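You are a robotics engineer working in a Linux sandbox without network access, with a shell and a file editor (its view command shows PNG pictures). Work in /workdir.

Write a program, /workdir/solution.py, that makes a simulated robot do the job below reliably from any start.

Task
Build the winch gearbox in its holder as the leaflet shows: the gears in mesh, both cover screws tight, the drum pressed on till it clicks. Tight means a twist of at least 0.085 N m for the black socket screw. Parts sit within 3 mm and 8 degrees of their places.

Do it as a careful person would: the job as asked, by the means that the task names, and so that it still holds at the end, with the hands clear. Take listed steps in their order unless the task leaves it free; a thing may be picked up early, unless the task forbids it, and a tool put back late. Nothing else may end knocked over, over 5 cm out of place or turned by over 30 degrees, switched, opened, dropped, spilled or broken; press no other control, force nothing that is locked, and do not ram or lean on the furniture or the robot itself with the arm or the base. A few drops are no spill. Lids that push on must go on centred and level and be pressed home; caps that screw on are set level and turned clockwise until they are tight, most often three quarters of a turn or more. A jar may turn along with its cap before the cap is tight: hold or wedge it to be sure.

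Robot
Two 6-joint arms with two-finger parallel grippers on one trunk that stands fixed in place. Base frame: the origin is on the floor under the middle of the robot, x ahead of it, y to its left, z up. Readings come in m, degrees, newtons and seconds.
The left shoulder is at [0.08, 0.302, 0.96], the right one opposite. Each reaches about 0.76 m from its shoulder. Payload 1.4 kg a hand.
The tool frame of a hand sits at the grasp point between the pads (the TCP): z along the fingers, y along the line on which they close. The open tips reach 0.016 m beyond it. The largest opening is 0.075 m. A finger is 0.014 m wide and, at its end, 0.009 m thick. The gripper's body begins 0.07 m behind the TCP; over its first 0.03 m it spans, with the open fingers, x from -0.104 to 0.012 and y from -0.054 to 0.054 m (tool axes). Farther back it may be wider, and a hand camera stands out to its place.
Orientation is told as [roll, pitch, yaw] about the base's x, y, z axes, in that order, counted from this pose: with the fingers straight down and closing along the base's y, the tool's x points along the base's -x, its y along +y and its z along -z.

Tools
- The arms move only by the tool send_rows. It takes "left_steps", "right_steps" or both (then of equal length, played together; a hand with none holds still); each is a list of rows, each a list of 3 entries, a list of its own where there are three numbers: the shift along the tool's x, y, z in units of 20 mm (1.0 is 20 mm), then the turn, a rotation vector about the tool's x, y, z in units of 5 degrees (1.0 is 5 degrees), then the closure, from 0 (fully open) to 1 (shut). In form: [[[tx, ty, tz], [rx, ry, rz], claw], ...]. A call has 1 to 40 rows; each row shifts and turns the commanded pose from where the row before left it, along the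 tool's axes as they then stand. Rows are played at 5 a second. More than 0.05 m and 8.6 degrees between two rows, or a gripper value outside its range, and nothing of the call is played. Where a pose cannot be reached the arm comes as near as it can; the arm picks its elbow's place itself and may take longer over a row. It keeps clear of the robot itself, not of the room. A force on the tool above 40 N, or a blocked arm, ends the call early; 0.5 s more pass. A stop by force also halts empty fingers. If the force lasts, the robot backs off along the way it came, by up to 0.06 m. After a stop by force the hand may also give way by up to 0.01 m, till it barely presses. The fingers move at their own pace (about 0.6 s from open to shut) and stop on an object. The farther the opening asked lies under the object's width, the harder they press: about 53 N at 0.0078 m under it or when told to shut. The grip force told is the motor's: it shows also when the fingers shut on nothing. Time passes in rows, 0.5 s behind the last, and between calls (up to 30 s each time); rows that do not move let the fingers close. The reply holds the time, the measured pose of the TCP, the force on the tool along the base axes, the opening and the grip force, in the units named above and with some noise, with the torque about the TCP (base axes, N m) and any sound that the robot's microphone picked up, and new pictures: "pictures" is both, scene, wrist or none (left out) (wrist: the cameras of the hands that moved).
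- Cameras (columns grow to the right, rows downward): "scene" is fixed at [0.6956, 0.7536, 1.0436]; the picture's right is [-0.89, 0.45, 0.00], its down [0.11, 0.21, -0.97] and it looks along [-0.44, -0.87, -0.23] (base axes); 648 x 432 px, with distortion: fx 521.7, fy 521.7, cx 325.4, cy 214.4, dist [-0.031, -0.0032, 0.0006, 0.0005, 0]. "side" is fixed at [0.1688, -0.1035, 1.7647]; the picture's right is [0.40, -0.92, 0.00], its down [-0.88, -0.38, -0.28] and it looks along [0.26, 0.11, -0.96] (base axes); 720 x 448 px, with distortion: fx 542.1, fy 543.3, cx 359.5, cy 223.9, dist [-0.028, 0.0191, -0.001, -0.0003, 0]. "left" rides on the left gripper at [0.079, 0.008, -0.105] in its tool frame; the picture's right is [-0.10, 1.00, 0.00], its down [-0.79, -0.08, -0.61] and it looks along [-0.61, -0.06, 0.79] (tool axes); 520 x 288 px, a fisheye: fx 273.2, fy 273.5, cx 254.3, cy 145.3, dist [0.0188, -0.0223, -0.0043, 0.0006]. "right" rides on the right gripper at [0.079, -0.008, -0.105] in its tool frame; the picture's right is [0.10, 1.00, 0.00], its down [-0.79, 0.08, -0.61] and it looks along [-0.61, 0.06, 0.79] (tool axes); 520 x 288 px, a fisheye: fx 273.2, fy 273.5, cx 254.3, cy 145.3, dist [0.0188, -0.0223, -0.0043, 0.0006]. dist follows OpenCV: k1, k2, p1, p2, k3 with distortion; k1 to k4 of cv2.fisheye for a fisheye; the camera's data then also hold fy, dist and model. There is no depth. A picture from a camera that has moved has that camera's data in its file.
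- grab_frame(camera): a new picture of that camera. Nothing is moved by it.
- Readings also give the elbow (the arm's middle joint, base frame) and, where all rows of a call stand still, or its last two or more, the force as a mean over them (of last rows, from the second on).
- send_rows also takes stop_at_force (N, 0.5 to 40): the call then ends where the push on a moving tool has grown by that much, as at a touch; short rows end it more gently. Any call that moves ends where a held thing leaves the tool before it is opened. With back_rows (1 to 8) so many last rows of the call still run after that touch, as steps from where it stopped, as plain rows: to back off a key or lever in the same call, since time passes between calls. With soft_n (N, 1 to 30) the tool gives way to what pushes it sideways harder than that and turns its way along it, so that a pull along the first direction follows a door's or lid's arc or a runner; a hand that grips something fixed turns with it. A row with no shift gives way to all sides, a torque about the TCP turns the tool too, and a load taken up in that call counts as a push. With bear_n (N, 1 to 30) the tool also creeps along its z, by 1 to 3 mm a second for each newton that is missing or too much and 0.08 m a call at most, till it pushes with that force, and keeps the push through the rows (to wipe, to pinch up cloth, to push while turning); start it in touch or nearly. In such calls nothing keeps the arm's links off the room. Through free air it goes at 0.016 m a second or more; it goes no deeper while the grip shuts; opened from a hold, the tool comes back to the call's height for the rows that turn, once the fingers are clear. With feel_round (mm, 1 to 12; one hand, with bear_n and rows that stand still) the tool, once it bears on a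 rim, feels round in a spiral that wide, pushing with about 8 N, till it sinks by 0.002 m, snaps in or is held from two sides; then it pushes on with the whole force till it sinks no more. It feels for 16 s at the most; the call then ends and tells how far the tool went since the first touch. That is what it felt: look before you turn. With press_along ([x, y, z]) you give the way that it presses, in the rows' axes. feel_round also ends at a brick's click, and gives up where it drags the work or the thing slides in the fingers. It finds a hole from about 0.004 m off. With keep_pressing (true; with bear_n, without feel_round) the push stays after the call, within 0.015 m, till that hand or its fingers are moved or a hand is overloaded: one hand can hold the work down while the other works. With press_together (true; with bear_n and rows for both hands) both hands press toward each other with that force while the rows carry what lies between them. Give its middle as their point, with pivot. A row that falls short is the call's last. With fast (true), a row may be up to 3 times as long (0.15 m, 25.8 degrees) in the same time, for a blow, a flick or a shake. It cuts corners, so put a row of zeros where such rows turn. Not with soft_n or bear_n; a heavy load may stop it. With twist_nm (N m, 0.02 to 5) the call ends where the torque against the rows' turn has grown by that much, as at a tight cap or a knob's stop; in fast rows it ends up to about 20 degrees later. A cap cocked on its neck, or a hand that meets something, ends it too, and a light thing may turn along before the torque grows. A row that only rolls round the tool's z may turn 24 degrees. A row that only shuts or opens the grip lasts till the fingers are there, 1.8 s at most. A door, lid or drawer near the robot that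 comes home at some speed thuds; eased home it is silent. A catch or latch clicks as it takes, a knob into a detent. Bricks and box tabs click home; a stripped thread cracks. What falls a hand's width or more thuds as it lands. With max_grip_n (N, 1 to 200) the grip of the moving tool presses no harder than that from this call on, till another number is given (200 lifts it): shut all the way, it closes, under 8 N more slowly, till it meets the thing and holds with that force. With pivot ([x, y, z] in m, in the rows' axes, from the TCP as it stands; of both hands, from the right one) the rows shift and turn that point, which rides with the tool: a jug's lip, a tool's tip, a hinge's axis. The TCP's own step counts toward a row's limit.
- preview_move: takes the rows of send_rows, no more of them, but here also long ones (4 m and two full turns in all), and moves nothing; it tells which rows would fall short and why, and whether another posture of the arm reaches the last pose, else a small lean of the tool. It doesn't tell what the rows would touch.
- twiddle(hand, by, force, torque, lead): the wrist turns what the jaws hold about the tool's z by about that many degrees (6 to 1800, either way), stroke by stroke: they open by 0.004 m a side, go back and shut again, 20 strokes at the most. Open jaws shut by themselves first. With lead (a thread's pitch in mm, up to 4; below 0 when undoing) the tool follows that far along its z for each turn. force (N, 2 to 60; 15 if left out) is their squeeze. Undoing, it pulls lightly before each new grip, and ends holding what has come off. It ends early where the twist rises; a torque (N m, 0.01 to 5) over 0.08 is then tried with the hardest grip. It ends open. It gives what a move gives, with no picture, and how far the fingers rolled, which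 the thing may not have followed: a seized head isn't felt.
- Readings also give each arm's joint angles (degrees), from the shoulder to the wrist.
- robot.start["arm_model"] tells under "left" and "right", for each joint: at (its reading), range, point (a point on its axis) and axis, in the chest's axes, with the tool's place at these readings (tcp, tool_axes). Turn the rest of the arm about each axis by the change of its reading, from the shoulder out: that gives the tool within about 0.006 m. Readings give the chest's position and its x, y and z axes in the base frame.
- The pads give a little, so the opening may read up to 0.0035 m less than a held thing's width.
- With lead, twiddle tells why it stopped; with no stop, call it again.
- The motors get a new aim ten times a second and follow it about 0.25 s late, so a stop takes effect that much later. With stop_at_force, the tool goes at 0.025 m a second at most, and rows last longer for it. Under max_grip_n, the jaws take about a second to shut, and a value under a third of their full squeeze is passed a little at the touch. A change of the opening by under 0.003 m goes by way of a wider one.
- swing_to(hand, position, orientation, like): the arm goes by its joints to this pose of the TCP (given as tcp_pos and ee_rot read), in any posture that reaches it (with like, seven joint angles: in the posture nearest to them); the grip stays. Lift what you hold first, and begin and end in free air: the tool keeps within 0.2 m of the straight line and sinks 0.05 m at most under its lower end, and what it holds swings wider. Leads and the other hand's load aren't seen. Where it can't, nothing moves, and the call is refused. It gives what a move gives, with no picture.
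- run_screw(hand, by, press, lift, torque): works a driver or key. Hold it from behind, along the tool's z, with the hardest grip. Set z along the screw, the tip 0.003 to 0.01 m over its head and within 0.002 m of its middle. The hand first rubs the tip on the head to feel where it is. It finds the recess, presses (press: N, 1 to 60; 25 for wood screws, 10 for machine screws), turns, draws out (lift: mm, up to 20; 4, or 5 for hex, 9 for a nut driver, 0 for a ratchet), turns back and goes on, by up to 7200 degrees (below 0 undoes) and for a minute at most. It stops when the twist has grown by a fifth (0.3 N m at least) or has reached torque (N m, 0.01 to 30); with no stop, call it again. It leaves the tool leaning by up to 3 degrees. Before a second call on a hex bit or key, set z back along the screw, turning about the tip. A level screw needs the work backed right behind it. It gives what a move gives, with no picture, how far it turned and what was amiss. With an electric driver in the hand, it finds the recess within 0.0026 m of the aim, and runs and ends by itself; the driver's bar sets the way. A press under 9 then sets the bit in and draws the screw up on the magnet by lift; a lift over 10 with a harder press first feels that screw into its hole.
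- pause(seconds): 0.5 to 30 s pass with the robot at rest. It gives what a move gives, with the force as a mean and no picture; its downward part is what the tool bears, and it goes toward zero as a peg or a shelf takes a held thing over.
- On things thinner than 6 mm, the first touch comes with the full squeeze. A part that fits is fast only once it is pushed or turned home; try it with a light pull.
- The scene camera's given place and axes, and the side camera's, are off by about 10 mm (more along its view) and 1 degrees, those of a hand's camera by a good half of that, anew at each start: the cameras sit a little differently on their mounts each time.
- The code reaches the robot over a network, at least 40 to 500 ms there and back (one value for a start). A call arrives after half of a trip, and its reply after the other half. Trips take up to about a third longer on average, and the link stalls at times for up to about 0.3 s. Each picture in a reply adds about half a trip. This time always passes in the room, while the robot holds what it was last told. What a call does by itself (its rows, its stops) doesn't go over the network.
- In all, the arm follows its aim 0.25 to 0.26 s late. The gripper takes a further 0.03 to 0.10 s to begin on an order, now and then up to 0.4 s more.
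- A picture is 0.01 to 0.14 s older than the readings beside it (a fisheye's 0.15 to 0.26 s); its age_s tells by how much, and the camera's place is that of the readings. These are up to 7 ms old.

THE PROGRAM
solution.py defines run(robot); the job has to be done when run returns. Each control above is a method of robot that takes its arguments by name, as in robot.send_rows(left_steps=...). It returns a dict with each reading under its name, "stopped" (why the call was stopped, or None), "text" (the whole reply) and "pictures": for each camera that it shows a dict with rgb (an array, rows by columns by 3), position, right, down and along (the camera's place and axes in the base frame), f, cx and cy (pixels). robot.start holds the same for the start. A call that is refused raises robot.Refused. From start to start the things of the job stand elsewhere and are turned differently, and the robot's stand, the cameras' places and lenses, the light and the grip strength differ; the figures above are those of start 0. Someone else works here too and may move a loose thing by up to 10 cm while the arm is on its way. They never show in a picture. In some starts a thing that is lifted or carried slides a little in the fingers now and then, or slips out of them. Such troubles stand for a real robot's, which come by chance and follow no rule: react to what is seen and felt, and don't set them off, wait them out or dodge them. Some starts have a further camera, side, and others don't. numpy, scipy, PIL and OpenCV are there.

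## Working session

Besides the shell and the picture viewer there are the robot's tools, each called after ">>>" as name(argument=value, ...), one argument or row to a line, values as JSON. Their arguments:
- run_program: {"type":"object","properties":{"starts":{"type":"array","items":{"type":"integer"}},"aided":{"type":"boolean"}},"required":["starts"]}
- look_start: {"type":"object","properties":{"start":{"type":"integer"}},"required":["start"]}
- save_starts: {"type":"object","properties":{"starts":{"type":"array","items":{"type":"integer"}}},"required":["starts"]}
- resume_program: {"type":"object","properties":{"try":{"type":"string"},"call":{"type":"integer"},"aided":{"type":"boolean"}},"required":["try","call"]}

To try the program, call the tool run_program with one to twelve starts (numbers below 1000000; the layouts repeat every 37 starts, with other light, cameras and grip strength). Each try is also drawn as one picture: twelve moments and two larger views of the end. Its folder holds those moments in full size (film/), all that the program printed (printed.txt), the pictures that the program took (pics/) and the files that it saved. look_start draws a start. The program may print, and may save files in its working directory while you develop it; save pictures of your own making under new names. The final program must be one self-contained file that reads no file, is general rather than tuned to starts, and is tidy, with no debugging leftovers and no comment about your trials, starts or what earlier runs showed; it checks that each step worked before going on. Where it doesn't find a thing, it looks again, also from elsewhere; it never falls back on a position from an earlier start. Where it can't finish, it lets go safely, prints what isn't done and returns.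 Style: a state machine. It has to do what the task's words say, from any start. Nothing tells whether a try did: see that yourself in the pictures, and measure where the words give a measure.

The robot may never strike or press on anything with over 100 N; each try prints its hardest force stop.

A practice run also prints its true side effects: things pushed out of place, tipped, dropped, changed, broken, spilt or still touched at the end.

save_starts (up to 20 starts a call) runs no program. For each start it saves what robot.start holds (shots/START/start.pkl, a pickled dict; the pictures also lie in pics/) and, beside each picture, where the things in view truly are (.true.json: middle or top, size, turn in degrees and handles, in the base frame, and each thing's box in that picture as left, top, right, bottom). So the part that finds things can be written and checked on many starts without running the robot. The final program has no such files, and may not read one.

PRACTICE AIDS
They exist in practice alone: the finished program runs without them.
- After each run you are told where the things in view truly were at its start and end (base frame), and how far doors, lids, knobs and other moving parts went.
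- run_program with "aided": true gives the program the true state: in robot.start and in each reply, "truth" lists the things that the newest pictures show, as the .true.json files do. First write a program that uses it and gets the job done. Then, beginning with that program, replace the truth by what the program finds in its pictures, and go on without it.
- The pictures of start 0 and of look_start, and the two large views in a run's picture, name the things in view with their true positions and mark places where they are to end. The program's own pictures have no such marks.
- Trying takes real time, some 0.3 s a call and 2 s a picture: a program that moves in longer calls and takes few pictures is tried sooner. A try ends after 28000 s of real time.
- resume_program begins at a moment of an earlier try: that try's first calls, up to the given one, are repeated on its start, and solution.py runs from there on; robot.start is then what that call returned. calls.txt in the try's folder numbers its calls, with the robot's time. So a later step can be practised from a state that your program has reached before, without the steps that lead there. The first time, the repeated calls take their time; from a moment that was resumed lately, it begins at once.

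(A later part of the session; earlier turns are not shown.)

```bash
cd /workdir && sed -n 312,345p src/h_job.py; cat src/g_plan.py
```

```text
        shots = self.views_from(within_reach(arm, Pose(over, attitude(yaw - swivel(arm, Pose(over)), -10)), EASY)
                                for yaw in (0, -60, 60))
        return self.examine if self.bench.find_again(shots, self.thing) else self.survey

    def examine(self):
        """Looks closely at the thing from two sides, to know how it lies and to take it unseen."""
        thing, self.plan = self.thing, None
        arm, poses = plan_views(self.arms, self.bench, thing)
        self.use(arm)
        shots = self.views_from(poses)
        thing.examined = self.bench.find_again(shots, thing)
        for shot in shots:
            self.see_thing(shot, 1.5)
        thing.examined = True
        return self.choose

    def choose(self):
        """Plans the next step of the leaflet, or what has to be done before it."""
        if not self.todo or self.plans >= MOST_PLANS:
            return self.finish
        step, self.plan, self.thing, self.stroke = self.todo[0], None, None, None
        self.plans += 1
        if step.work != 'fit':
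            return self.reach_screw
        if not self.bench.of_kind(step.kind):
            raise Trouble(f'the {step.kind} was not found')
        for self.thing in self.bench.of_kind(step.kind):
            if not self.thing.upright and not self.thing.examined:
                return self.examine
        self.plan = plan_step(self.arms, self.bench, step)
        self.thing = self.plan and self.plan.thing
        if not self.plan:
            raise Trouble(f'no way was found to take the {step.kind}')
        return self.examine if self.plan.blind and not self.thing.examined else self.approach


# --------------------------------------------------------------------------
# How to take a part, where to put it, and the way there
# --------------------------------------------------------------------------

# A step of the leaflet: the work, the part, its place along the case, and the heights over the
# table at which its foot enters and at which it is seated. Both screws have to be in their
# threads before one of them clamps the cover.
Step = collections.namedtuple('Step', 'work kind place entry seat')
LEAFLET = [Step(work, kind, place, entry * MM, seat * MM) for work, kind, place, entry, seat in (
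    *(('fit', 'bush', place, 16, 8) for place in (IN, OUT, MID)),
    *(('fit', 'short shaft', place, 21.5, 7.5) for place in (IN, MID)),
    ('fit', 'long shaft', OUT, 21.5, 7.5),
    ('fit', 'spacer', OUT, 65.5, 21.5),
    ('fit', 'orange gear', MID, 50.5, 21.5),
    ('fit', 'pinion', IN, 50.5, 21.5),
    ('fit', 'blue gear', OUT, 65.5, 30.5),
    ('fit', 'cover', 0, 65.5, 42),
    *(('fit', 'screw', place, 48, 42) for place in SCREW_HOLES),
    ('start', 'screw', SCREW_HOLES[1], 48, 42),
    *(('tighten', 'screw', place, 48, 42) for place in SCREW_HOLES),
    ('fit', 'drum', OUT, 65.5, 52))]

# How far over a part's foot the fingertips end, its width there, and the least and the most
# that the fingers may lean when it is fitted.
Grip = collections.namedtuple('Grip', 'height width least most')
GRIPS = {kind: Grip(height * MM, width * MM, *leans) for kind, height, width, *leans in (
    ('bush', 8.4, 17, -15, 25), ('short shaft', 31, 6, -50, 50), ('long shaft', 46, 6, -50, 50),
    ('spacer', 2, 11, -4, 15), ('orange gear', 10.5, 18, -4, 15), ('pinion', 10.5, 11, -4, 15),
    ('blue gear', 2, 48, -4, 15), ('cover', 1, 54, -4, 15), ('screw', 10.7, 10, -15, 25), ('drum', 8, 30, -8, 15))}
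# The same for parts on their side or head, with the fingertips a little under that point of the axis.
LYING_GRIPS = {kind: Grip(height * MM, width * MM, -lean, lean) for kind, height, width, lean in (
    ('bush', 6.7, 17, 0), ('short shaft', 35, 6, 50), ('long shaft', 50, 6, 50), ('spacer', 1.5, 11, 0),
    ('pinion', 1.5, 18, 0), ('screw', 11.5, 10, 35), ('drum', 17, 30, 0))}
ON_SHAFT = ('spacer', 'orange gear', 'pinion', 'blue gear', 'cover', 'drum')
STEADY_TILT = 8                     # at about this lean, a load from below does not bend the wrist
TILTS = (STEADY_TILT, 12, 15, 20, 25, 30, 40, 47, 50), (4, 0, -4, -8, -14)
PORCH = 0.255                       # from this x on, the hand can turn clear of the trunk
TRUNK_SHADE = 0.165                 # short of this x, the trunk is in a hand camera's view
EASY = 10 * MM                      # the reach to spare at poses that need not be exact
LET_GO = 7 * MM                     # how much wider than a part the fingers open to leave it
ROUND_HEAD = 20 * MM                # the opening with which they go round a screw's head


def lying(thing):
    return thing.lean > 45 and thing.kind in LYING_GRIPS


def grip_of(thing):
    return (LYING_GRIPS if lying(thing) else GRIPS)[thing.kind]


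def grip_point(thing):
    """Where a part is gripped, in its own frame. The cover is held by the hole that meets its shaft first."""
    return at((0, (OUT + 5 * MM) * (thing.kind == 'cover')), grip_of(thing).height)


def may_lean(thing, tilt):
    return grip_of(thing).least - 1 < tilt < grip_of(thing).most + 1


def grasp_of(thing, yaw, tilt, roll=0.0):
    """The tool's pose for gripping a thing, with the heading counted from the thing's own."""
    grip, slope = grip_of(thing), np.sin(np.radians(abs(roll)))
    point = thing.pose @ grip_point(thing)
    if lying(thing):
        point[2] = max(point[2] - 4.5 * MM, thing.underside + 0.3 * MM)
    else:
        point[2] = max(point[2], TABLE + 1.2 * MM + (grip.width / 2 + 14 * MM) * slope)
    return tips_at(point, attitude(thing.pose.yaw + yaw, tilt, roll))


def between_pads(thing, tool):
    """The pose in the tool frame that a part takes once the pads have squeezed it."""
    held, point = tool.inv() @ thing.pose, grip_point(thing)
    R = held.R
    for k in (2, 1) if thing.kind == 'cover' else (2,):
        R = turn(cross(R[:, k], unit(R[:, k] * [1, 0, 1]))) @ R
    return Pose((held @ point) * [1, 0, 1] - R @ point, R)


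def swivel(arm, pose):
    """The tool's heading, counted from the direction in which the arm reaches out."""
    out = pose.p - arm_base(arm.hand)
    return wrap(pose.yaw - np.degrees(np.arctan2(out[1], out[0])))


def clear_view(arm, relief, pose, points):
    """The share of the points to which the camera has a clear line with the tool at this pose."""
    eye = pose @ arm.mount.p
    return relief.seen(eye, points) * (eye[0] > TRUNK_SHADE)


def rate(arm, relief, pose, widths, rise, sight):
    """How good a pose is by reach, room and the view of the points sight; -inf if impossible."""
    if abs(swivel(arm, pose)) > 125 or posture(arm.hand, pose)[2] < -0.025:
        return -np.inf
    if any(norm(pose.p - other.p) < 0.015 and angle_between(pose.R, other.R) < 20 for other in arm.barred):
        return -np.inf
    spare = arm.spare(pose, rise)
    room = relief.room(pose, *widths) if spare > 3 * MM else 0
    if not room:
        return -np.inf
    view = clear_view(arm, relief, pose.shifted(UP * rise / 2), sight)
    across = max(0, -SIDE[arm.hand] * pose.p[1])
    return (min(spare / 0.03, 1) - (min(spare - 0.016, 0) / 0.008) ** 2 + min(np.log(room), 1.8) + 2 * view
            - (swivel(arm, pose) / 110) ** 2 / 2 - 5 * across)


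class Plan:
    """Which arm takes a thing and how, and the pose in which the thing is to be left."""

    def __init__(self, arm, thing, angles, opening):
        self.arm, self.thing, self.angles, self.opening = arm, thing, angles, opening
        self.width = grip_of(thing).width
        self.merit = self.goal = self.step = None
        self.blind = False          # whether the hand won't see the thing well as it takes it

    def grasp(self):
        return grasp_of(self.thing, *self.angles)

    def held(self):
        return between_pads(self.thing, self.grasp())


def best(plans):
    return max((plan for plan in plans if plan and plan.merit > -np.inf), key=lambda plan: plan.merit, default=None)


def rim_of(thing):
    """Points around a thing where it is gripped."""
    return ring(grip_of(thing).width / 2, 0, 8)[0] + thing.pose @ np.maximum(grip_point(thing), (-1, -1, 3 * MM))


def plan_grasp(arm, thing, relief, tilt, roll=0, askew=False):
    """The best way for this arm to take the thing with this lean of the fingers, or None."""
    width, sight = grip_of(thing).width, rim_of(thing)
    if thing.kind == 'cover':
        ways = [(side + skew, abs(skew)) for side in (-90, 90) for skew in (range(-25, 26, 5) if askew else (0,))]
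    elif 8 < thing.lean < 172:
        ways = [(end + skew, abs(skew)) for end in (0, 180) for skew in (range(-45, 46, 15) if askew else (0,))]
    else:
        ways = [(yaw, 0) for yaw in range(-180, 180, 6 if askew else 12)]
    for spread in (14 * MM, 8 * MM, 4 * MM)[:2 if thing.upright else 3]:
        plans = []
        for yaw, skew in ways:
            across = (width + 14 * MM * np.sin(np.radians(skew))) / np.cos(np.radians(skew))
            plan = Plan(arm, thing, (yaw, tilt, roll), min(across + spread, OPENING))
            grasp = plan.grasp()
            steady = grasp.R @ attitude(0, STEADY_TILT)[2]
            slant = np.degrees(np.arccos(np.clip(steady @ thing.pose.R[:, 2], -1, 1)))
            plan.merit = (rate(arm, relief, grasp, (width, plan.opening), 0.02, sight)
                          - 0.04 * (slant + skew + 2 * abs(roll)) + 50 * spread)
            plans.append(plan)
        plan = best(plans)
        if plan:
            plan.blind = not thing.upright or clear_view(arm, relief, plan.grasp().shifted(UP * 0.01), sight) < 0.7
            return plan
    return None


def slide(arm, pose):
    """How far the joints let the hand slide outward at this pose, for each length that it is held back from sinking."""
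    points, axes, _ = posture(arm.hand, pose)
    shoulder, wrist = (-cross(axes[k], pose.p - points[k])[2] for k in (1, 3))
    return 2.1 + 14 * wrist - 4 * shoulder


def plan_goal(plan, held, goals, rise, relief):
    """The merit and the pose of the best of these goals for a part that is held so."""
    arm, widths = plan.arm, (plan.width, plan.width + LET_GO)
    sight = ring(5 * MM, min(rise, 0.01), 8)[0] + goals[0].p
    goals = [goal for goal in goals if abs(swivel(arm, goal @ held.inv())) < 88] or goals
    return max(((rate(arm, relief, goal @ held.inv(), widths, rise, sight), goal) for goal in goals),
               key=lambda rated: rated[0])


def plan_fitting(arms, bench, thing, step):
    """The best way to take a thing straight to its seat, or None."""
    around = bench.relief([thing])
    within = bench.relief([thing] + bench.at_place(step.place))
    seats = [bench.case @ Pose([0, step.place, step.seat], spin(yaw))
             for yaw in range(0, 360, 360 if thing.kind == 'cover' else 12)]
    plans = []
    for arm, tilts in itertools.product(arms, TILTS):
        for tilt in (tilt for tilt in tilts if may_lean(thing, tilt - thing.lean)):
            plan = plan_grasp(arm, thing, around, tilt)
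            if plan and may_lean(thing, (seats[0] @ plan.held().inv()).tilt):
                merit, plan.goal = plan_goal(plan, plan.held(), seats, step.entry - step.seat + 0.015, within)
                if thing.kind in ON_SHAFT:
                    merit -= 1.5 * abs(slide(arm, plan.goal @ plan.held().inv())) ** 1.5
                plan.merit, plan.step = plan.merit + merit, step
                if plan.merit > -np.inf and any(p.arm is arm and p.merit > plan.merit for p in plans):
                    break
                plans.append(plan)
    return best(plans)


def free_spots(bench, thing, relief):
    """Some places on the mat with room for the thing and the fingers, the handiest first."""
    taken = (relief.layers[1][::2, ::2] > 0) | ~bench.mat
    free = cv2.distanceTransform(np.uint8(~taken), cv2.DIST_L2, 5)[::4, ::4] * CELL
    spots = CELLS[::4, ::4] + UP * TABLE
    need = min(thing.shape.radius, CASE_HALF[0]) + 0.012
    out = np.min([norm(spots[..., :2] - arm_base(hand)[:2]) for hand in HANDS], 0)
    handy = 0.4 if thing.upright else 0.5
    cost = 3 * abs(out - handy) + norm(spots - thing.pose.p) - 6 * np.minimum(free, need + 0.035)
    kept = []
    for spot in spots[free > need][np.argsort(cost[free > need])]:
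        if len(kept) < 14 and all(norm(spot - other) > 0.03 for other in kept):
            kept.append(spot)
    return kept


def leaving(plan, held):
    """The pose over the origin in which to let go of a part, so that it rests as upright as it can."""
    width = plan.width + LET_GO

    def rated(R):
        part = Thing(plan.thing.kind, Pose([0, 0, 0], R)).on_level(0)
        drop = max(0, (headroom(width) - (part.pose @ held.inv() @ gripper_skin(width))[:, 2]).max() + 0.2 * MM)
        rest = part.rested().lean
        return rest + abs(part.lean - rest) + 3 * drop / MM, part.pose.shifted(UP * drop)

    turns = [np.eye(3)] + [attitude(0, tilt) @ held.R for tilt in range(-28, 46, 2)]
    return min(map(rated, turns), key=lambda option: option[0])[1]


def places_aside(plan, held, bench, relief):
    """Poses on free places of the mat in which to leave a part that is held so.

    One that stays on its side is turned with its foot away from the arm.
    """
    left, skin = leaving(plan, held), plan.thing.shape.skin()
    for spot in free_spots(bench, plan.thing, relief):
        goals = [Pose(spot + left.p, spin(yaw) @ left.R) for yaw in range(-180, 180, 15)]
        goals = [goal for goal in goals if relief.lift(goal @ skin) < 0.5 * MM
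                 and (goal.R[2, 2] > 0.7 or goal.R[:2, 2] @ (spot - arm_base(plan.arm.hand))[:2] < 0.02)]
        if goals:
            merit, goal = plan_goal(plan, held, goals, 0.02, relief)
            if merit > -np.inf:
                yield goal


def plans_aside(arms, bench, thing):
    """Ways to set a thing down on a free place of the mat."""
    relief = bench.relief([thing])
    straight = [(tilt,) for tilt in sum(TILTS, (-21,))]
    askew = list(itertools.product((-20, -10, 20, 30, 40, 45, 50), (-10, -5, 0, 5, 10), [True]))
    for around, ways in ((relief, straight), (relief, askew), (relief.daring(), askew)):
        plans = list(filter(None, (plan_grasp(arm, thing, around, *way) for arm in arms for way in ways)))
        if plans:
            break
    for plan in sorted(plans, key=lambda plan: -plan.merit)[:3]:
        for plan.goal in places_aside(plan, plan.held(), bench, relief):
            yield plan


def plan_staging(arms, bench, thing, step):
    """A way to set a thing down where it can be taken up for its step; failing that, to shift a fallen one."""
    for plan in itertools.islice(plans_aside(arms, bench, thing), 8):
        there = Thing(thing.kind, plan.goal).rested()
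        if plan_fitting(arms, bench.with_moved(thing, there), there, step):
            return plan
    return None if thing.upright else next(plans_aside(arms, bench, thing), None)


def plan_step(arms, bench, step):
    """The next thing to do for a step of the leaflet, or None."""
    things = bench.of_kind(step.kind)
    for rider in bench.loose if step.kind == 'cover' else ():
        if rider.underside > things[0].underside + MM and covers(things[0].pose, CASE_HALF + 8 * MM, rider.middle):
            return next(plans_aside(arms, bench, rider), None)
    reversible = [thing for thing in things if thing.kind in REVERSIBLE and not thing.upright]
    for planner in (plan_fitting, plan_staging):
        for choice in (things, reversible):
            plan = best(planner(arms, bench, thing, step) for thing in choice)
            if plan:
                return plan
            for thing in reversible:
                thing.reverse()
    return None


def plan_views(arms, bench, thing):
    """An arm, and two poses from which it has the thing in clear view from different sides."""
    relief, middle, options = bench.relief([thing]), thing.middle, []
    for arm in arms:
        views, ahead = [], -swivel(arm, Pose(middle))
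        for yaw, tilt in itertools.product(range(-100, 101, 20), (0, -15, 20)):
            R = attitude(ahead + yaw, tilt)
            line_of_sight = R @ arm.mount.R @ unit(np.array([0, -0.22, 1]))
            for away in (0.18, 0.21, 0.25):
                point = middle - line_of_sight * away - R @ arm.mount.p
                pose = within_reach(arm, Pose(np.maximum(point, (PORCH, -1, 0)), R), EASY)
                x, y, z = (pose @ arm.mount).inv() @ middle
                framed = abs(x) < 0.6 * z and -0.42 * z < y < (0.25 if abs(x) < 0.12 * z else -0.08) * z
                if framed and arm.spare(pose) > 0 and relief.lift(pose @ gripper_skin(OPENING)) < -0.012:
                    views.append((3 * clear_view(arm, relief, pose, rim_of(thing)) - 8 * z - (yaw / 110) ** 2 / 2
                                  - 0.01 * abs(tilt) - 5 * max(0, -SIDE[arm.hand] * pose.p[1]), yaw, pose))
                    break
        options += [(a[0] + b[0] + min(abs(a[1] - b[1]), 80) / 50, arm, [a[2], b[2]])
                    for a, b in itertools.combinations(views, 2)]
    if not options:
        raise Trouble(f'there is no view of the {thing.kind}')
    return max(options, key=lambda option: option[0])[1:]


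def within_reach(arm, pose, margin=4 * MM):
    """The pose, drawn toward the middle of the arm's range till it has this much to spare."""
    base = arm_base(arm.hand)
    middle = at(base + 0.33 * unit(unit(at(pose.p - base, 0)) + [0.5, 0, 0]), min(pose.p[2] + 0.02, TABLE + 0.14))
    for _ in range(12):
        lack = margin - arm.spare(pose)
        if lack < 0:
            break
        pose = pose.shifted(unit(middle - pose.p) * min(lack + 2 * MM, 0.03))
    return pose


def between(arm, start, goal):
    """Poses on the line from start to goal, between which the wrist turns the way that it can."""
    turns = swivel(arm, start), swivel(arm, goal)
    leans = np.array([[start.tilt, start.roll], [goal.tilt, goal.roll]])
    count = 2 + int(max(norm(goal.p - start.p) / 0.035, norm(leans[1] - leans[0]) / 6,
                        (abs(turns[1] - turns[0]) + abs(wrap(goal.yaw - turns[1] - start.yaw + turns[0]))) / 9))
    for share in np.linspace(0, 1, count):
        point = start.p + (goal.p - start.p) * share
        yaw = turns[0] + (turns[1] - turns[0]) * share - swivel(arm, Pose(point))
        yield Pose(point, attitude(yaw, *(leans[0] + (leans[1] - leans[0]) * share)))


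def way_over(arm, start, goal, relief, skin, margin):
    """Poses on a level way from over start to over goal, on which the skin clears everything.

    Close to the trunk the hand does not turn: it goes straight out from there, and straight in.
    """
    porches = [pose.shifted([max(0, PORCH - pose.p[0]) * (pose.p[2] < TRUNK[:, 2].max()), 0, 0]) for pose in (start, goal)]
    course = [start, *between(arm, *porches), goal]
    level = TABLE
    for _ in range(3):
        poses = [within_reach(arm, Pose(at(pose.p, max(pose.p[2], level)), pose.R), margin) for pose in course]
        lacks = [relief.lift(pose @ skin) + 0.012 for pose in poses]
        if max(lacks) < MM:
            break
        level = max(max(level, pose.p[2]) + lack for pose, lack in zip(poses, lacks) if lack > 0)
    return poses


def way_up(arm, pose, level):
    """Poses from this one up to a level, as straight as the arm's reach allows, in growing steps."""
    poses, step = [pose], 4 * MM
    while (height := pose.p[2] + step) < level:
        pose = Pose(at(poses[-1].p, height), pose.R)
        poses.append(within_reach(arm, pose))
        step = min(1.3 * step, 0.018)
    return poses


def head_grasp(point, yaw, gap=2.5 * MM):
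    """The tool's pose for turning a screw at this point by its head, with the fingertips so far over the cover."""
    return Pose(at(point, TABLE + POST_TOP + Cover.height + gap + HEEL[2]), attitude(yaw, 0))


def plan_turning(arms, bench, screw):
    """The arm, and the headings from and to which its upright fingers can turn a screw clockwise."""
    relief, widths = bench.relief([screw]), (GRIPS['screw'].width, ROUND_HEAD + 2 * MM)
    point = head_grasp(screw.pose.p, 0).p
    yaws, options = np.arange(-130, 131, 10), []
    for arm in arms:
        ahead = -swivel(arm, Pose(point))
        merits = np.array([rate(arm, relief, head_grasp(point, ahead + yaw), widths, 0.02, point[None]) for yaw in yaws])
        options += [(merits[k:k + count].mean() + 0.5 * count, arm, ahead + yaws[k + count - 1], ahead + yaws[k])
                    for count in range(4, 14) for k in range(len(yaws) - count + 1)]
    merit, *plan = max(options, key=lambda option: option[0])
    if merit == -np.inf:
        raise Trouble('there is no room to turn the screw')
    return plan


class Hunt:
    """Where a hole may lie around its measured place, given where a part did not go in."""
    SPOTS = np.stack(np.meshgrid(*[np.arange(-16, 17) * 0.25 * MM] * 2, [0], indexing='ij'), -1)[:, :, 0]
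    CAPTURE = 0.9 * MM

    def __init__(self, yaw, doubt):
        """The pads centre a part from the sides, so there is more doubt along the heading yaw."""
        local = self.SPOTS @ spin(yaw) / doubt
        self.odds = np.exp(-norm(local / (1, 0.7, 1)) ** 2 / 2) + 0.08 * np.exp(-norm(local / (2.5, 1.5, 1)) ** 2 / 2)

    def missed(self, offset):
        self.odds *= 1 - 0.85 * np.exp(-(norm(self.SPOTS - at(offset, 0)) / self.CAPTURE) ** 4)

    def dragged(self, way):
        """A miss has dragged the top of the shaft this way, and it may not have come back."""
        rows, columns = np.clip(0.6 * way[:2], -2 * MM, 2 * MM) / (0.25 * MM)
        moved = cv2.warpAffine(self.odds, np.array([[1, 0, columns], [0, 1, rows]]), self.odds.shape)
        self.odds += 0.4 * (moved - self.odds)

    def chances(self):
        return cv2.GaussianBlur(self.odds, (0, 0), 2.4).ravel()

    def best(self):
        return self.SPOTS.reshape(-1, 3)[self.chances().argmax()]

    def promising(self, offset):
        away, chances = norm(self.SPOTS - at(offset, 0)).ravel(), self.chances()
        return away.min() < MM and chances[away.argmin()] > 0.25 * chances.max()
```

```bash
cd /workdir && cat src/c_arm.py src/e_relief.py
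```

```text
# --------------------------------------------------------------------------
# The arms
# --------------------------------------------------------------------------

UPPER_ARM, FOREARM, WRIST_LINK = 0.264, 0.2522, 0.074
WRIST_IN_TOOL = np.array([-0.044, 0.0, -0.1663])
ELBOW_CRANK = 13.76
PLAY = 0.009                                # radians: more than the play of the first joint
BEAM_CORNER = np.array([0.142, 0.833])      # x and z of the front top edge of the robot's trunk
HAND_BALLS = np.array([[85, 0, -115, 38], [-12, 23, -50, 47], [-12, -23, -50, 47]]) * MM
SQUARES = np.array([[i, j, 0] for i in range(-2, 3) for j in range(-2, 3)]) * GRID


def arm_base(hand):
    return np.array([0.06, 0.3 * SIDE[hand], 0.96])


def posture(hand, pose):
    """Points on the six joint axes, those axes, and how far the pose is within reach.

    The last is a length: the least of what is left of the arm's stretch, of the room before
    the trunk and of the joints' ranges, with a degree counted as two millimetres.
    """
    base, wrist, fingers = arm_base(hand), pose @ WRIST_IN_TOOL, pose.R[:, 2]
    out = unit(at(wrist - base, 0))
    pitch = np.array([-out[1], out[0], 0.0])
    link = unit(fingers - pitch * (fingers @ pitch))
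    shoulder, knuckle = base + 0.02 * out, wrist - WRIST_LINK * link
    span = norm(knuckle - shoulder)
    reach = min(span, UPPER_ARM + FOREARM - 1e-5)
    upper = (np.arctan2((knuckle - shoulder) @ out, knuckle[2] - shoulder[2])
             - np.arccos(min(1, (UPPER_ARM ** 2 + reach ** 2 - FOREARM ** 2) / (2 * UPPER_ARM * reach))))
    bend = np.arccos((reach ** 2 - UPPER_ARM ** 2 - FOREARM ** 2) / (2 * UPPER_ARM * FOREARM))
    elbow = shoulder + UPPER_ARM * (np.sin(upper) * out + np.cos(upper) * UP)
    swivel = cross(pitch, link)
    elbow_angle = np.degrees(bend) + ELBOW_CRANK
    wrist_angle = wrap(np.degrees(np.arctan2(link @ out, link[2]) - upper) - elbow_angle)
    roll_angle = np.degrees(np.arccos(np.clip(swivel @ pose.R[:, 0], -1, 1)))
    across = -SIDE[hand] * np.degrees(np.arctan2(out[1], out[0]))
    beam = norm(np.maximum((pose @ HAND_BALLS[:, :3])[:, ::2] - BEAM_CORNER, 0)) - HAND_BALLS[:, 3]
    spare = min(UPPER_ARM + FOREARM - span, beam.min(),
                2 * MM * min(170 - elbow_angle, 87 - abs(wrist_angle), 118 - roll_angle, 66 - across))
    return (np.array([base, shoulder, elbow, knuckle, wrist, wrist]),
            np.array([UP, pitch, pitch, pitch, swivel, fingers]), spare)


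class Correction:
    """Maps the pose that an arm reads to its true pose over the mat; learnt from pictures.

    Its terms are six joint offsets, the sag of four joints under their load, and a small
    turn and shift of the tool and a shift of the base.
    """
    MEAN = np.r_[np.zeros(6), np.radians([0.02, 0.15, 0.5, 0.4]), np.zeros(9)]
    SIGMA = np.r_[np.radians([0.5, 0.5, 0.8, 1.6, 1.5, 1.5, 0.03, 0.12, 0.2, 0.3, 0.35, 0.35, 0.35]),
                  np.array([1.5, 1.5, 1.5, 20, 20, 2]) * MM]
    MASSES = np.array([1.0, 1.0, 0.45, 0.4, 0.7])
    SCATTER = np.diag(np.square(np.r_[np.radians([0.28] * 3), [1.0 * MM] * 3]))

    def __init__(self, hand):
        self.hand = hand
        self.terms = self.MEAN.copy()
        self.covariance = np.diag(self.SIGMA ** 2)
        self.looks = []             # the latest readings, each with the pose that was seen at it
        self.rests = []             # and with what the terms leave unexplained of that

    def model(self, read):
        """The true pose by the terms alone, and how it changes with them."""
        points, axes, _ = posture(self.hand, read)
        centres = np.array([(points[1] + points[2]) / 2, (points[2] + points[3]) / 2,
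                            0.3 * points[3] + 0.7 * points[4], points[4], read @ np.array([-0.04, 0, -0.1])])
        moments = (cross(UP, axes[1:5, None]) * (centres - points[1:5, None])).sum(2)
        loads = -9.81 * np.triu(moments) @ self.MASSES
        angles = self.terms[:6] + np.r_[0, self.terms[6:10] * loads, 0]
        pose = read @ Pose(self.terms[13:16], turn(self.terms[10:13]))
        for point, axis, angle in zip(points[::-1], axes[::-1], angles[::-1]):
            R = turn(axis * angle)
            pose = Pose(point - R @ point, R) @ pose
        joints = np.r_[axes.T, cross(axes, pose.p - points).T]
        tool = np.kron(np.eye(2), pose.R)
        return pose.shifted(self.terms[16:]), np.c_[joints, joints[:, 1:5] * loads, tool, np.eye(6)[:, 3:]]

    def true(self, read):
        rest = np.zeros(6)
        for where, miss in self.rests:
            away = norm(read.p - where.p) + angle_between(read.R, where.R) * 2 * MM
            rest += (miss - rest) * np.exp(-(away / 0.06) ** 2)
        return self.model(read)[0].nudged(rest)

    def read(self, true, rounds=4):
        """The reading at which the tool truly has this pose."""
        pose = true
        for _ in range(rounds):
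            pose = pose.nudged(true.minus(self.true(pose)))
        return pose

    def doubt(self, read):
        J = self.model(read)[1]
        return J @ self.covariance @ J.T + self.SCATTER

    def learn(self, read, seen, covariance):
        """Takes in a pose that is known but for whole squares of the grid; None if it can't be."""
        pose, J = self.model(read)
        spread = J @ self.covariance @ J.T + self.SCATTER + covariance
        expected = self.true(read)
        misses = np.array([seen.shifted(shift).minus(expected) for shift in SQUARES])
        surprises = (misses * np.linalg.solve(spread, misses.T).T).sum(1)
        if surprises.min() > 70:
            return None
        seen = seen.shifted(SQUARES[surprises.argmin()])
        miss = seen.minus(pose)
        gain = self.covariance @ J.T @ np.linalg.inv(spread * max(1, miss @ np.linalg.solve(spread, miss) / 15))
        self.terms = self.terms + gain @ miss
        self.covariance = self.covariance - gain @ J @ self.covariance
        self.looks = self.looks[-2:] + [(read, seen)]
        self.rests = [(where, pose.minus(self.model(where)[0])) for where, pose in self.looks]
        return seen

    def shift_base(self, shift):
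        self.terms[16:] += shift
        self.looks = []


class Arm:
    """One arm with its gripper and camera. All poses given to it and by it are true poses."""

    def __init__(self, robot, hand):
        self.robot, self.hand = robot, hand
        self.correction = Correction(hand)
        self.reply = robot.start
        self.aim = self.reading()
        self.claw = 0.0
        self.nominal = self.reading().inv() @ camera_pose(robot.start['pictures'][hand])
        self.mount = None
        self.barred = []            # poses that have proved to be of no use
        self.clicked = False        # whether a catch has been heard since this was last cleared

    def value(self, name):
        return self.reply[f'{self.hand}_{name}']

    def reading(self):
        about_x, about_y, about_z = (turn(v) for v in np.diag(np.radians(self.value('ee_rot'))))
        return Pose(self.value('tcp_pos'), about_z @ about_y @ about_x @ FINGERS_DOWN)

    @property
    def pose(self):
        return self.correction.true(self.reading())

    @property
    def width(self):
        return self.value('gripper_width')

    @property
    def force(self):
        return np.array(self.reply.get(f'{self.hand}_mean force', self.value('wrist_force')))

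    def spare(self, pose, rise=0.0):
        """How far a pose is within reach, and the one so much above it."""
        read = self.correction.read(pose, 1)
        return min(posture(self.hand, read.shifted(UP * z))[2] for z in {0.0, rise})

    def beside(self, pose):
        """A pose from which the way to this one takes up the first joint's play, always to the same side."""
        return pose.shifted(cross(pose.p - arm_base(self.hand), UP) * PLAY)

    def rows(self, start, goal, step, swing=8.0):
        """Rows that lead straight from one commanded pose to another."""
        local = start.inv() @ goal
        twist = rotvec(local.R)
        count = int(np.ceil(max(norm(local.p) / step, np.degrees(norm(twist)) / swing, 1e-6)))
        return [[(turn(-twist * k / count) @ local.p / count / 0.02).tolist(),
                 (np.degrees(twist) / count / 5).tolist(), self.claw] for k in range(count)]

    def still(self, count):
        return [[[0, 0, 0], [0, 0, 0], self.claw]] * count

    def send(self, rows, aim, **options):
        """Plays rows, and tells why they were stopped. aim is where they leave the command."""
        for k in range(0, len(rows), 40):
            self.reply = self.robot.send_rows(**{f'{self.hand}_steps': rows[k:k + 40]}, **options)
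            self.clicked |= any(sound in str(self.reply.get('heard')) for sound in ('snap', 'click'))
            if self.reply['stopped'] or 'out of reach' in self.reply['text']:
                aim = self.reading()
                break
        self.aim = aim
        if 'left the tool' in (self.reply['stopped'] or ''):
            raise Trouble('the part has slipped out of the fingers')
        return self.reply['stopped']

    def path(self, poses, step, swing=8.0):
        """Rows through these poses, and the commanded pose at their end."""
        rows, aim = [], self.aim
        for pose in poses:
            goal = self.correction.read(pose)
            rows += self.rows(aim, goal, step, swing)
            aim = goal
        return rows, aim

    def can_pass(self, poses):
        """Whether the robot says that the arm would get through these poses."""
        rows, _ = self.path(poses[::-(1 + len(poses) // 40)][::-1], 1.0, 180)
        return 'fall short' not in self.robot.preview_move(**{f'{self.hand}_steps': rows})['text']

    def move(self, *poses, step=0.03, learn=0.0, opening=None, **options):
        """Goes through the poses on straight lines, with the fingers set first; why it was stopped, if it was.

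        The joints' friction leaves the hand off its command. What it leaves after a way down
        repeats itself, and the share learn of it is taken out of the ways that follow.
        """
        if opening is not None:
            self.claw = 1 - opening / OPENING
        rows, aim = self.path(poses, step)
        stopped = self.send(self.still(2 * (opening is not None)) + rows, aim, **options)
        now = self.reading()
        self.aim = self.aim.toward(now, 0.8 if norm(self.aim.p - now.p) > 4.5 * MM else learn)
        return stopped

    def touch(self, depth, force):
        """Goes slowly straight down, by depth at the most; whether the hand met something."""
        start = self.aim
        goal = self.shifted_aim(-UP * depth)
        stopped = self.send(self.rows(start, goal, 1.5 * MM), goal, stop_at_force=force)
        if stopped:
            now = self.reading()
            self.aim = start.toward(goal, (start.p[2] - now.p[2]) / (start.p[2] - goal.p[2])).toward(now, 0.3)
        return bool(stopped)

    def shifted_aim(self, way):
        now = self.reading()
        return self.aim.nudged(self.correction.read(self.correction.true(now).shifted(way)).minus(now))

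    def shift(self, way, step=2 * MM, settle=0, **options):
        """Goes on by this way from where the command stands."""
        aim = self.shifted_aim(way)
        return self.send(self.rows(self.aim, aim, step) + self.still(settle), aim, **options)

    def twist(self, angle, torque):
        """Turns the tool slowly about its own z, by angle at the most; whether it met this torque."""
        count = int(np.ceil(angle / 2))
        rows = [[[0, 0, 0], [0, 0, angle / count / 5], self.claw]] * count
        return 'torque' in (self.send(rows, self.aim @ Pose([0, 0, 0], spin(angle)), twist_nm=torque) or '')

    def wiggle(self, point, yaws, sink=0.0, **options):
        """Turns through these angles about the upright line through a point, sinking at the start."""
        now = self.reading()
        true = self.correction.true(now)
        rows, aim = [], self.aim
        for count, yaw in enumerate(yaws, 1):
            pose = Pose(point + spin(yaw) @ (true.p - point) - UP * sink * min(1, count / 3), spin(yaw) @ true.R)
            goal = self.aim.nudged(self.correction.read(pose).minus(now))
            rows += self.rows(aim, goal, 0.01)
            aim = goal
        return self.send(rows, aim, **options)

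    def set_opening(self, width, **options):
        self.claw = float(np.clip(1 - width / OPENING, 0, 1))
        return self.send(self.still(2), self.aim, **options)

    def snap(self):
        """A picture with the pose that the arm reads. Pictures are late, so the arm rests for a row first."""
        self.send(self.still(1), self.aim, pictures='wrist')
        return dict(self.reply['pictures'][self.hand], read=self.reading())

    def look(self, picture=None):
        """A picture with the camera's true pose. What it tells is learnt by the correction."""
        picture = picture or self.snap()
        read = picture['read']
        tool = self.correction.true(read)
        shot = Shot(picture, tool @ self.mount)
        shot.hidden = gripper_mask(shot, tool, self.width)
        lever = np.eye(6)
        lever[3:, :3] = cross(np.eye(3), shot.pose.p - tool.p).T
        doubt = lever @ self.correction.doubt(read) @ lever.T
        found = locate_on_grid(shot, 2.5 * np.sqrt(np.diag(doubt)))
        back = np.linalg.inv(lever)
        seen = found and self.correction.learn(read, found[0] @ self.mount.inv(), back @ found[1] @ back.T)
        shot.located = seen is not None
        shot.tool = seen or tool
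        shot.pose = shot.tool @ self.mount
        return shot


# --------------------------------------------------------------------------
# Room for the gripper
# --------------------------------------------------------------------------

# What each finger touches with: boxes of (lower end, upper end, front, thickness), tool frame.
FINGER_BOXES = np.array([[15.8, 4.3, -6.5, 9.3], [4.3, -11.2, -33, 10.3], [-11.2, -13.4, -33, 16],
                         [-13.4, -33, -54, 18.3], [-33, -47, -83, 24], [-47, -70, -104, 27]]) * MM
HEEL = np.array([7.5, 0, 15.8]) * MM        # the fingertips' corner toward the camera
TOE = np.array([-6.5, 0, 15.8]) * MM        # and the one away from it
BODY_BOXES = np.array([[[-104, -54, -100], [12, 54, -70]], [[-80, -36, -200], [-8, 36, -100]],
                       [[0, -14, -135], [80, 14, -112]], [[68, -24, -142], [95, 24, -100]],
                       [[95, -24, -142], [110, 24, -112]]]) * MM


def box_skin(low, high, step):
    """Points on the faces of a box."""
    counts = np.ceil((np.array(high) - low) / step).astype(int) + 1
    index = np.indices(counts).reshape(3, -1).T
    index = index[((index == 0) | (index == counts - 1)).any(1)]
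    return low + index * (np.array(high) - low) / (counts - 1)


@functools.lru_cache(maxsize=None)
def gripper_skin(width):
    """Points on the gripper at this opening."""
    half = width / 2
    finger = [box_skin([front, half, top], [HEEL[0], half + thick, end], 4 * MM if end > -0.02 else 7 * MM)
              for end, top, front, thick in FINGER_BOXES]
    finger = np.concatenate(finger)
    return np.concatenate([finger, finger * [1, -1, 1]] + [box_skin(*b, 9 * MM) for b in BODY_BOXES])


@functools.lru_cache(maxsize=None)
def headroom(width):
    """The room that each point of gripper_skin is to keep under it."""
    return np.interp(-gripper_skin(width)[:, 2], np.array([-5, -4, 30, 70]) * MM, np.array([0, 1.5, 3, 8]) * MM)


def tips_at(point, R):
    """The tool's pose with the fingertips' lowest corner level with point, and their pads over it."""
    tilt = Pose(point, R).tilt
    corner, ahead = (HEEL, 1) if tilt > -1 else (TOE, -1)
    return Pose(point + cross(UP, R[:, 1]) * ahead * np.interp(abs(tilt), (0, 20, 45), (6.5, 4, 0.5)) * MM - R @ corner, R)


class Relief:
    """The height of everything on the table, in cells of a millimetre."""
    CORNER, SIZE = np.array([0.0, -0.55]), (900, 1150)
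    MARGINS = (1, 2, 3, 5, 8, 12)

    def __init__(self, ground, solids):
        """ground is a coarser map of heights in millimetres; solids are sets of points."""
        heights = cv2.resize(ground, self.SIZE[::-1], interpolation=cv2.INTER_NEAREST)
        layer = np.zeros_like(heights)
        for points in sorted(solids, key=lambda points: points[:, 2].max()):
            cells = np.rint((points[:, :2] - self.CORNER)[:, ::-1] / MM * 8).astype(np.int32)
            cv2.fillConvexPoly(layer, cv2.convexHull(cells), round((points[:, 2].max() - TABLE) / MM), shift=3)
        self.layers = {m: cv2.dilate(np.maximum(heights, layer), disc(m)) for m in self.MARGINS}
        self.caution = 1.0          # the share of the gripper's headroom that is kept

    def daring(self):
        relief = copy.copy(self)
        relief.caution = 0.15
        return relief

    def under(self, points, margin):
        cells = np.rint((points[..., :2] - self.CORNER) / MM).astype(int)
        rows, columns = (np.clip(cells[..., k], 0, self.SIZE[k] - 1) for k in (0, 1))
        return TABLE + self.layers[margin][rows, columns] * MM

    def room(self, pose, *widths):
        """Millimetres that the gripper has to its sides at this pose, at each opening; 0 if none."""
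        points = pose @ np.concatenate([gripper_skin(w) for w in widths])
        points[:, 2] -= self.caution * np.concatenate([headroom(w) for w in widths])
        room = 0
        for margin in self.MARGINS:
            if (points[:, 2] < self.under(points, margin)).any():
                break
            room = margin
        return room

    def lift(self, points):
        """How far the points have to rise to pass over everything."""
        return (self.under(points, self.MARGINS[-1]) - points[..., 2]).max()

    def seen(self, eye, points):
        """The share of the points to which the eye has a clear line."""
        way = np.arange(6, 135, 3)[:, None, None] * MM
        lines = points + unit(eye - points) * way
        return np.mean((lines[..., 2] > self.under(lines, 1) - MM).all(0))
```

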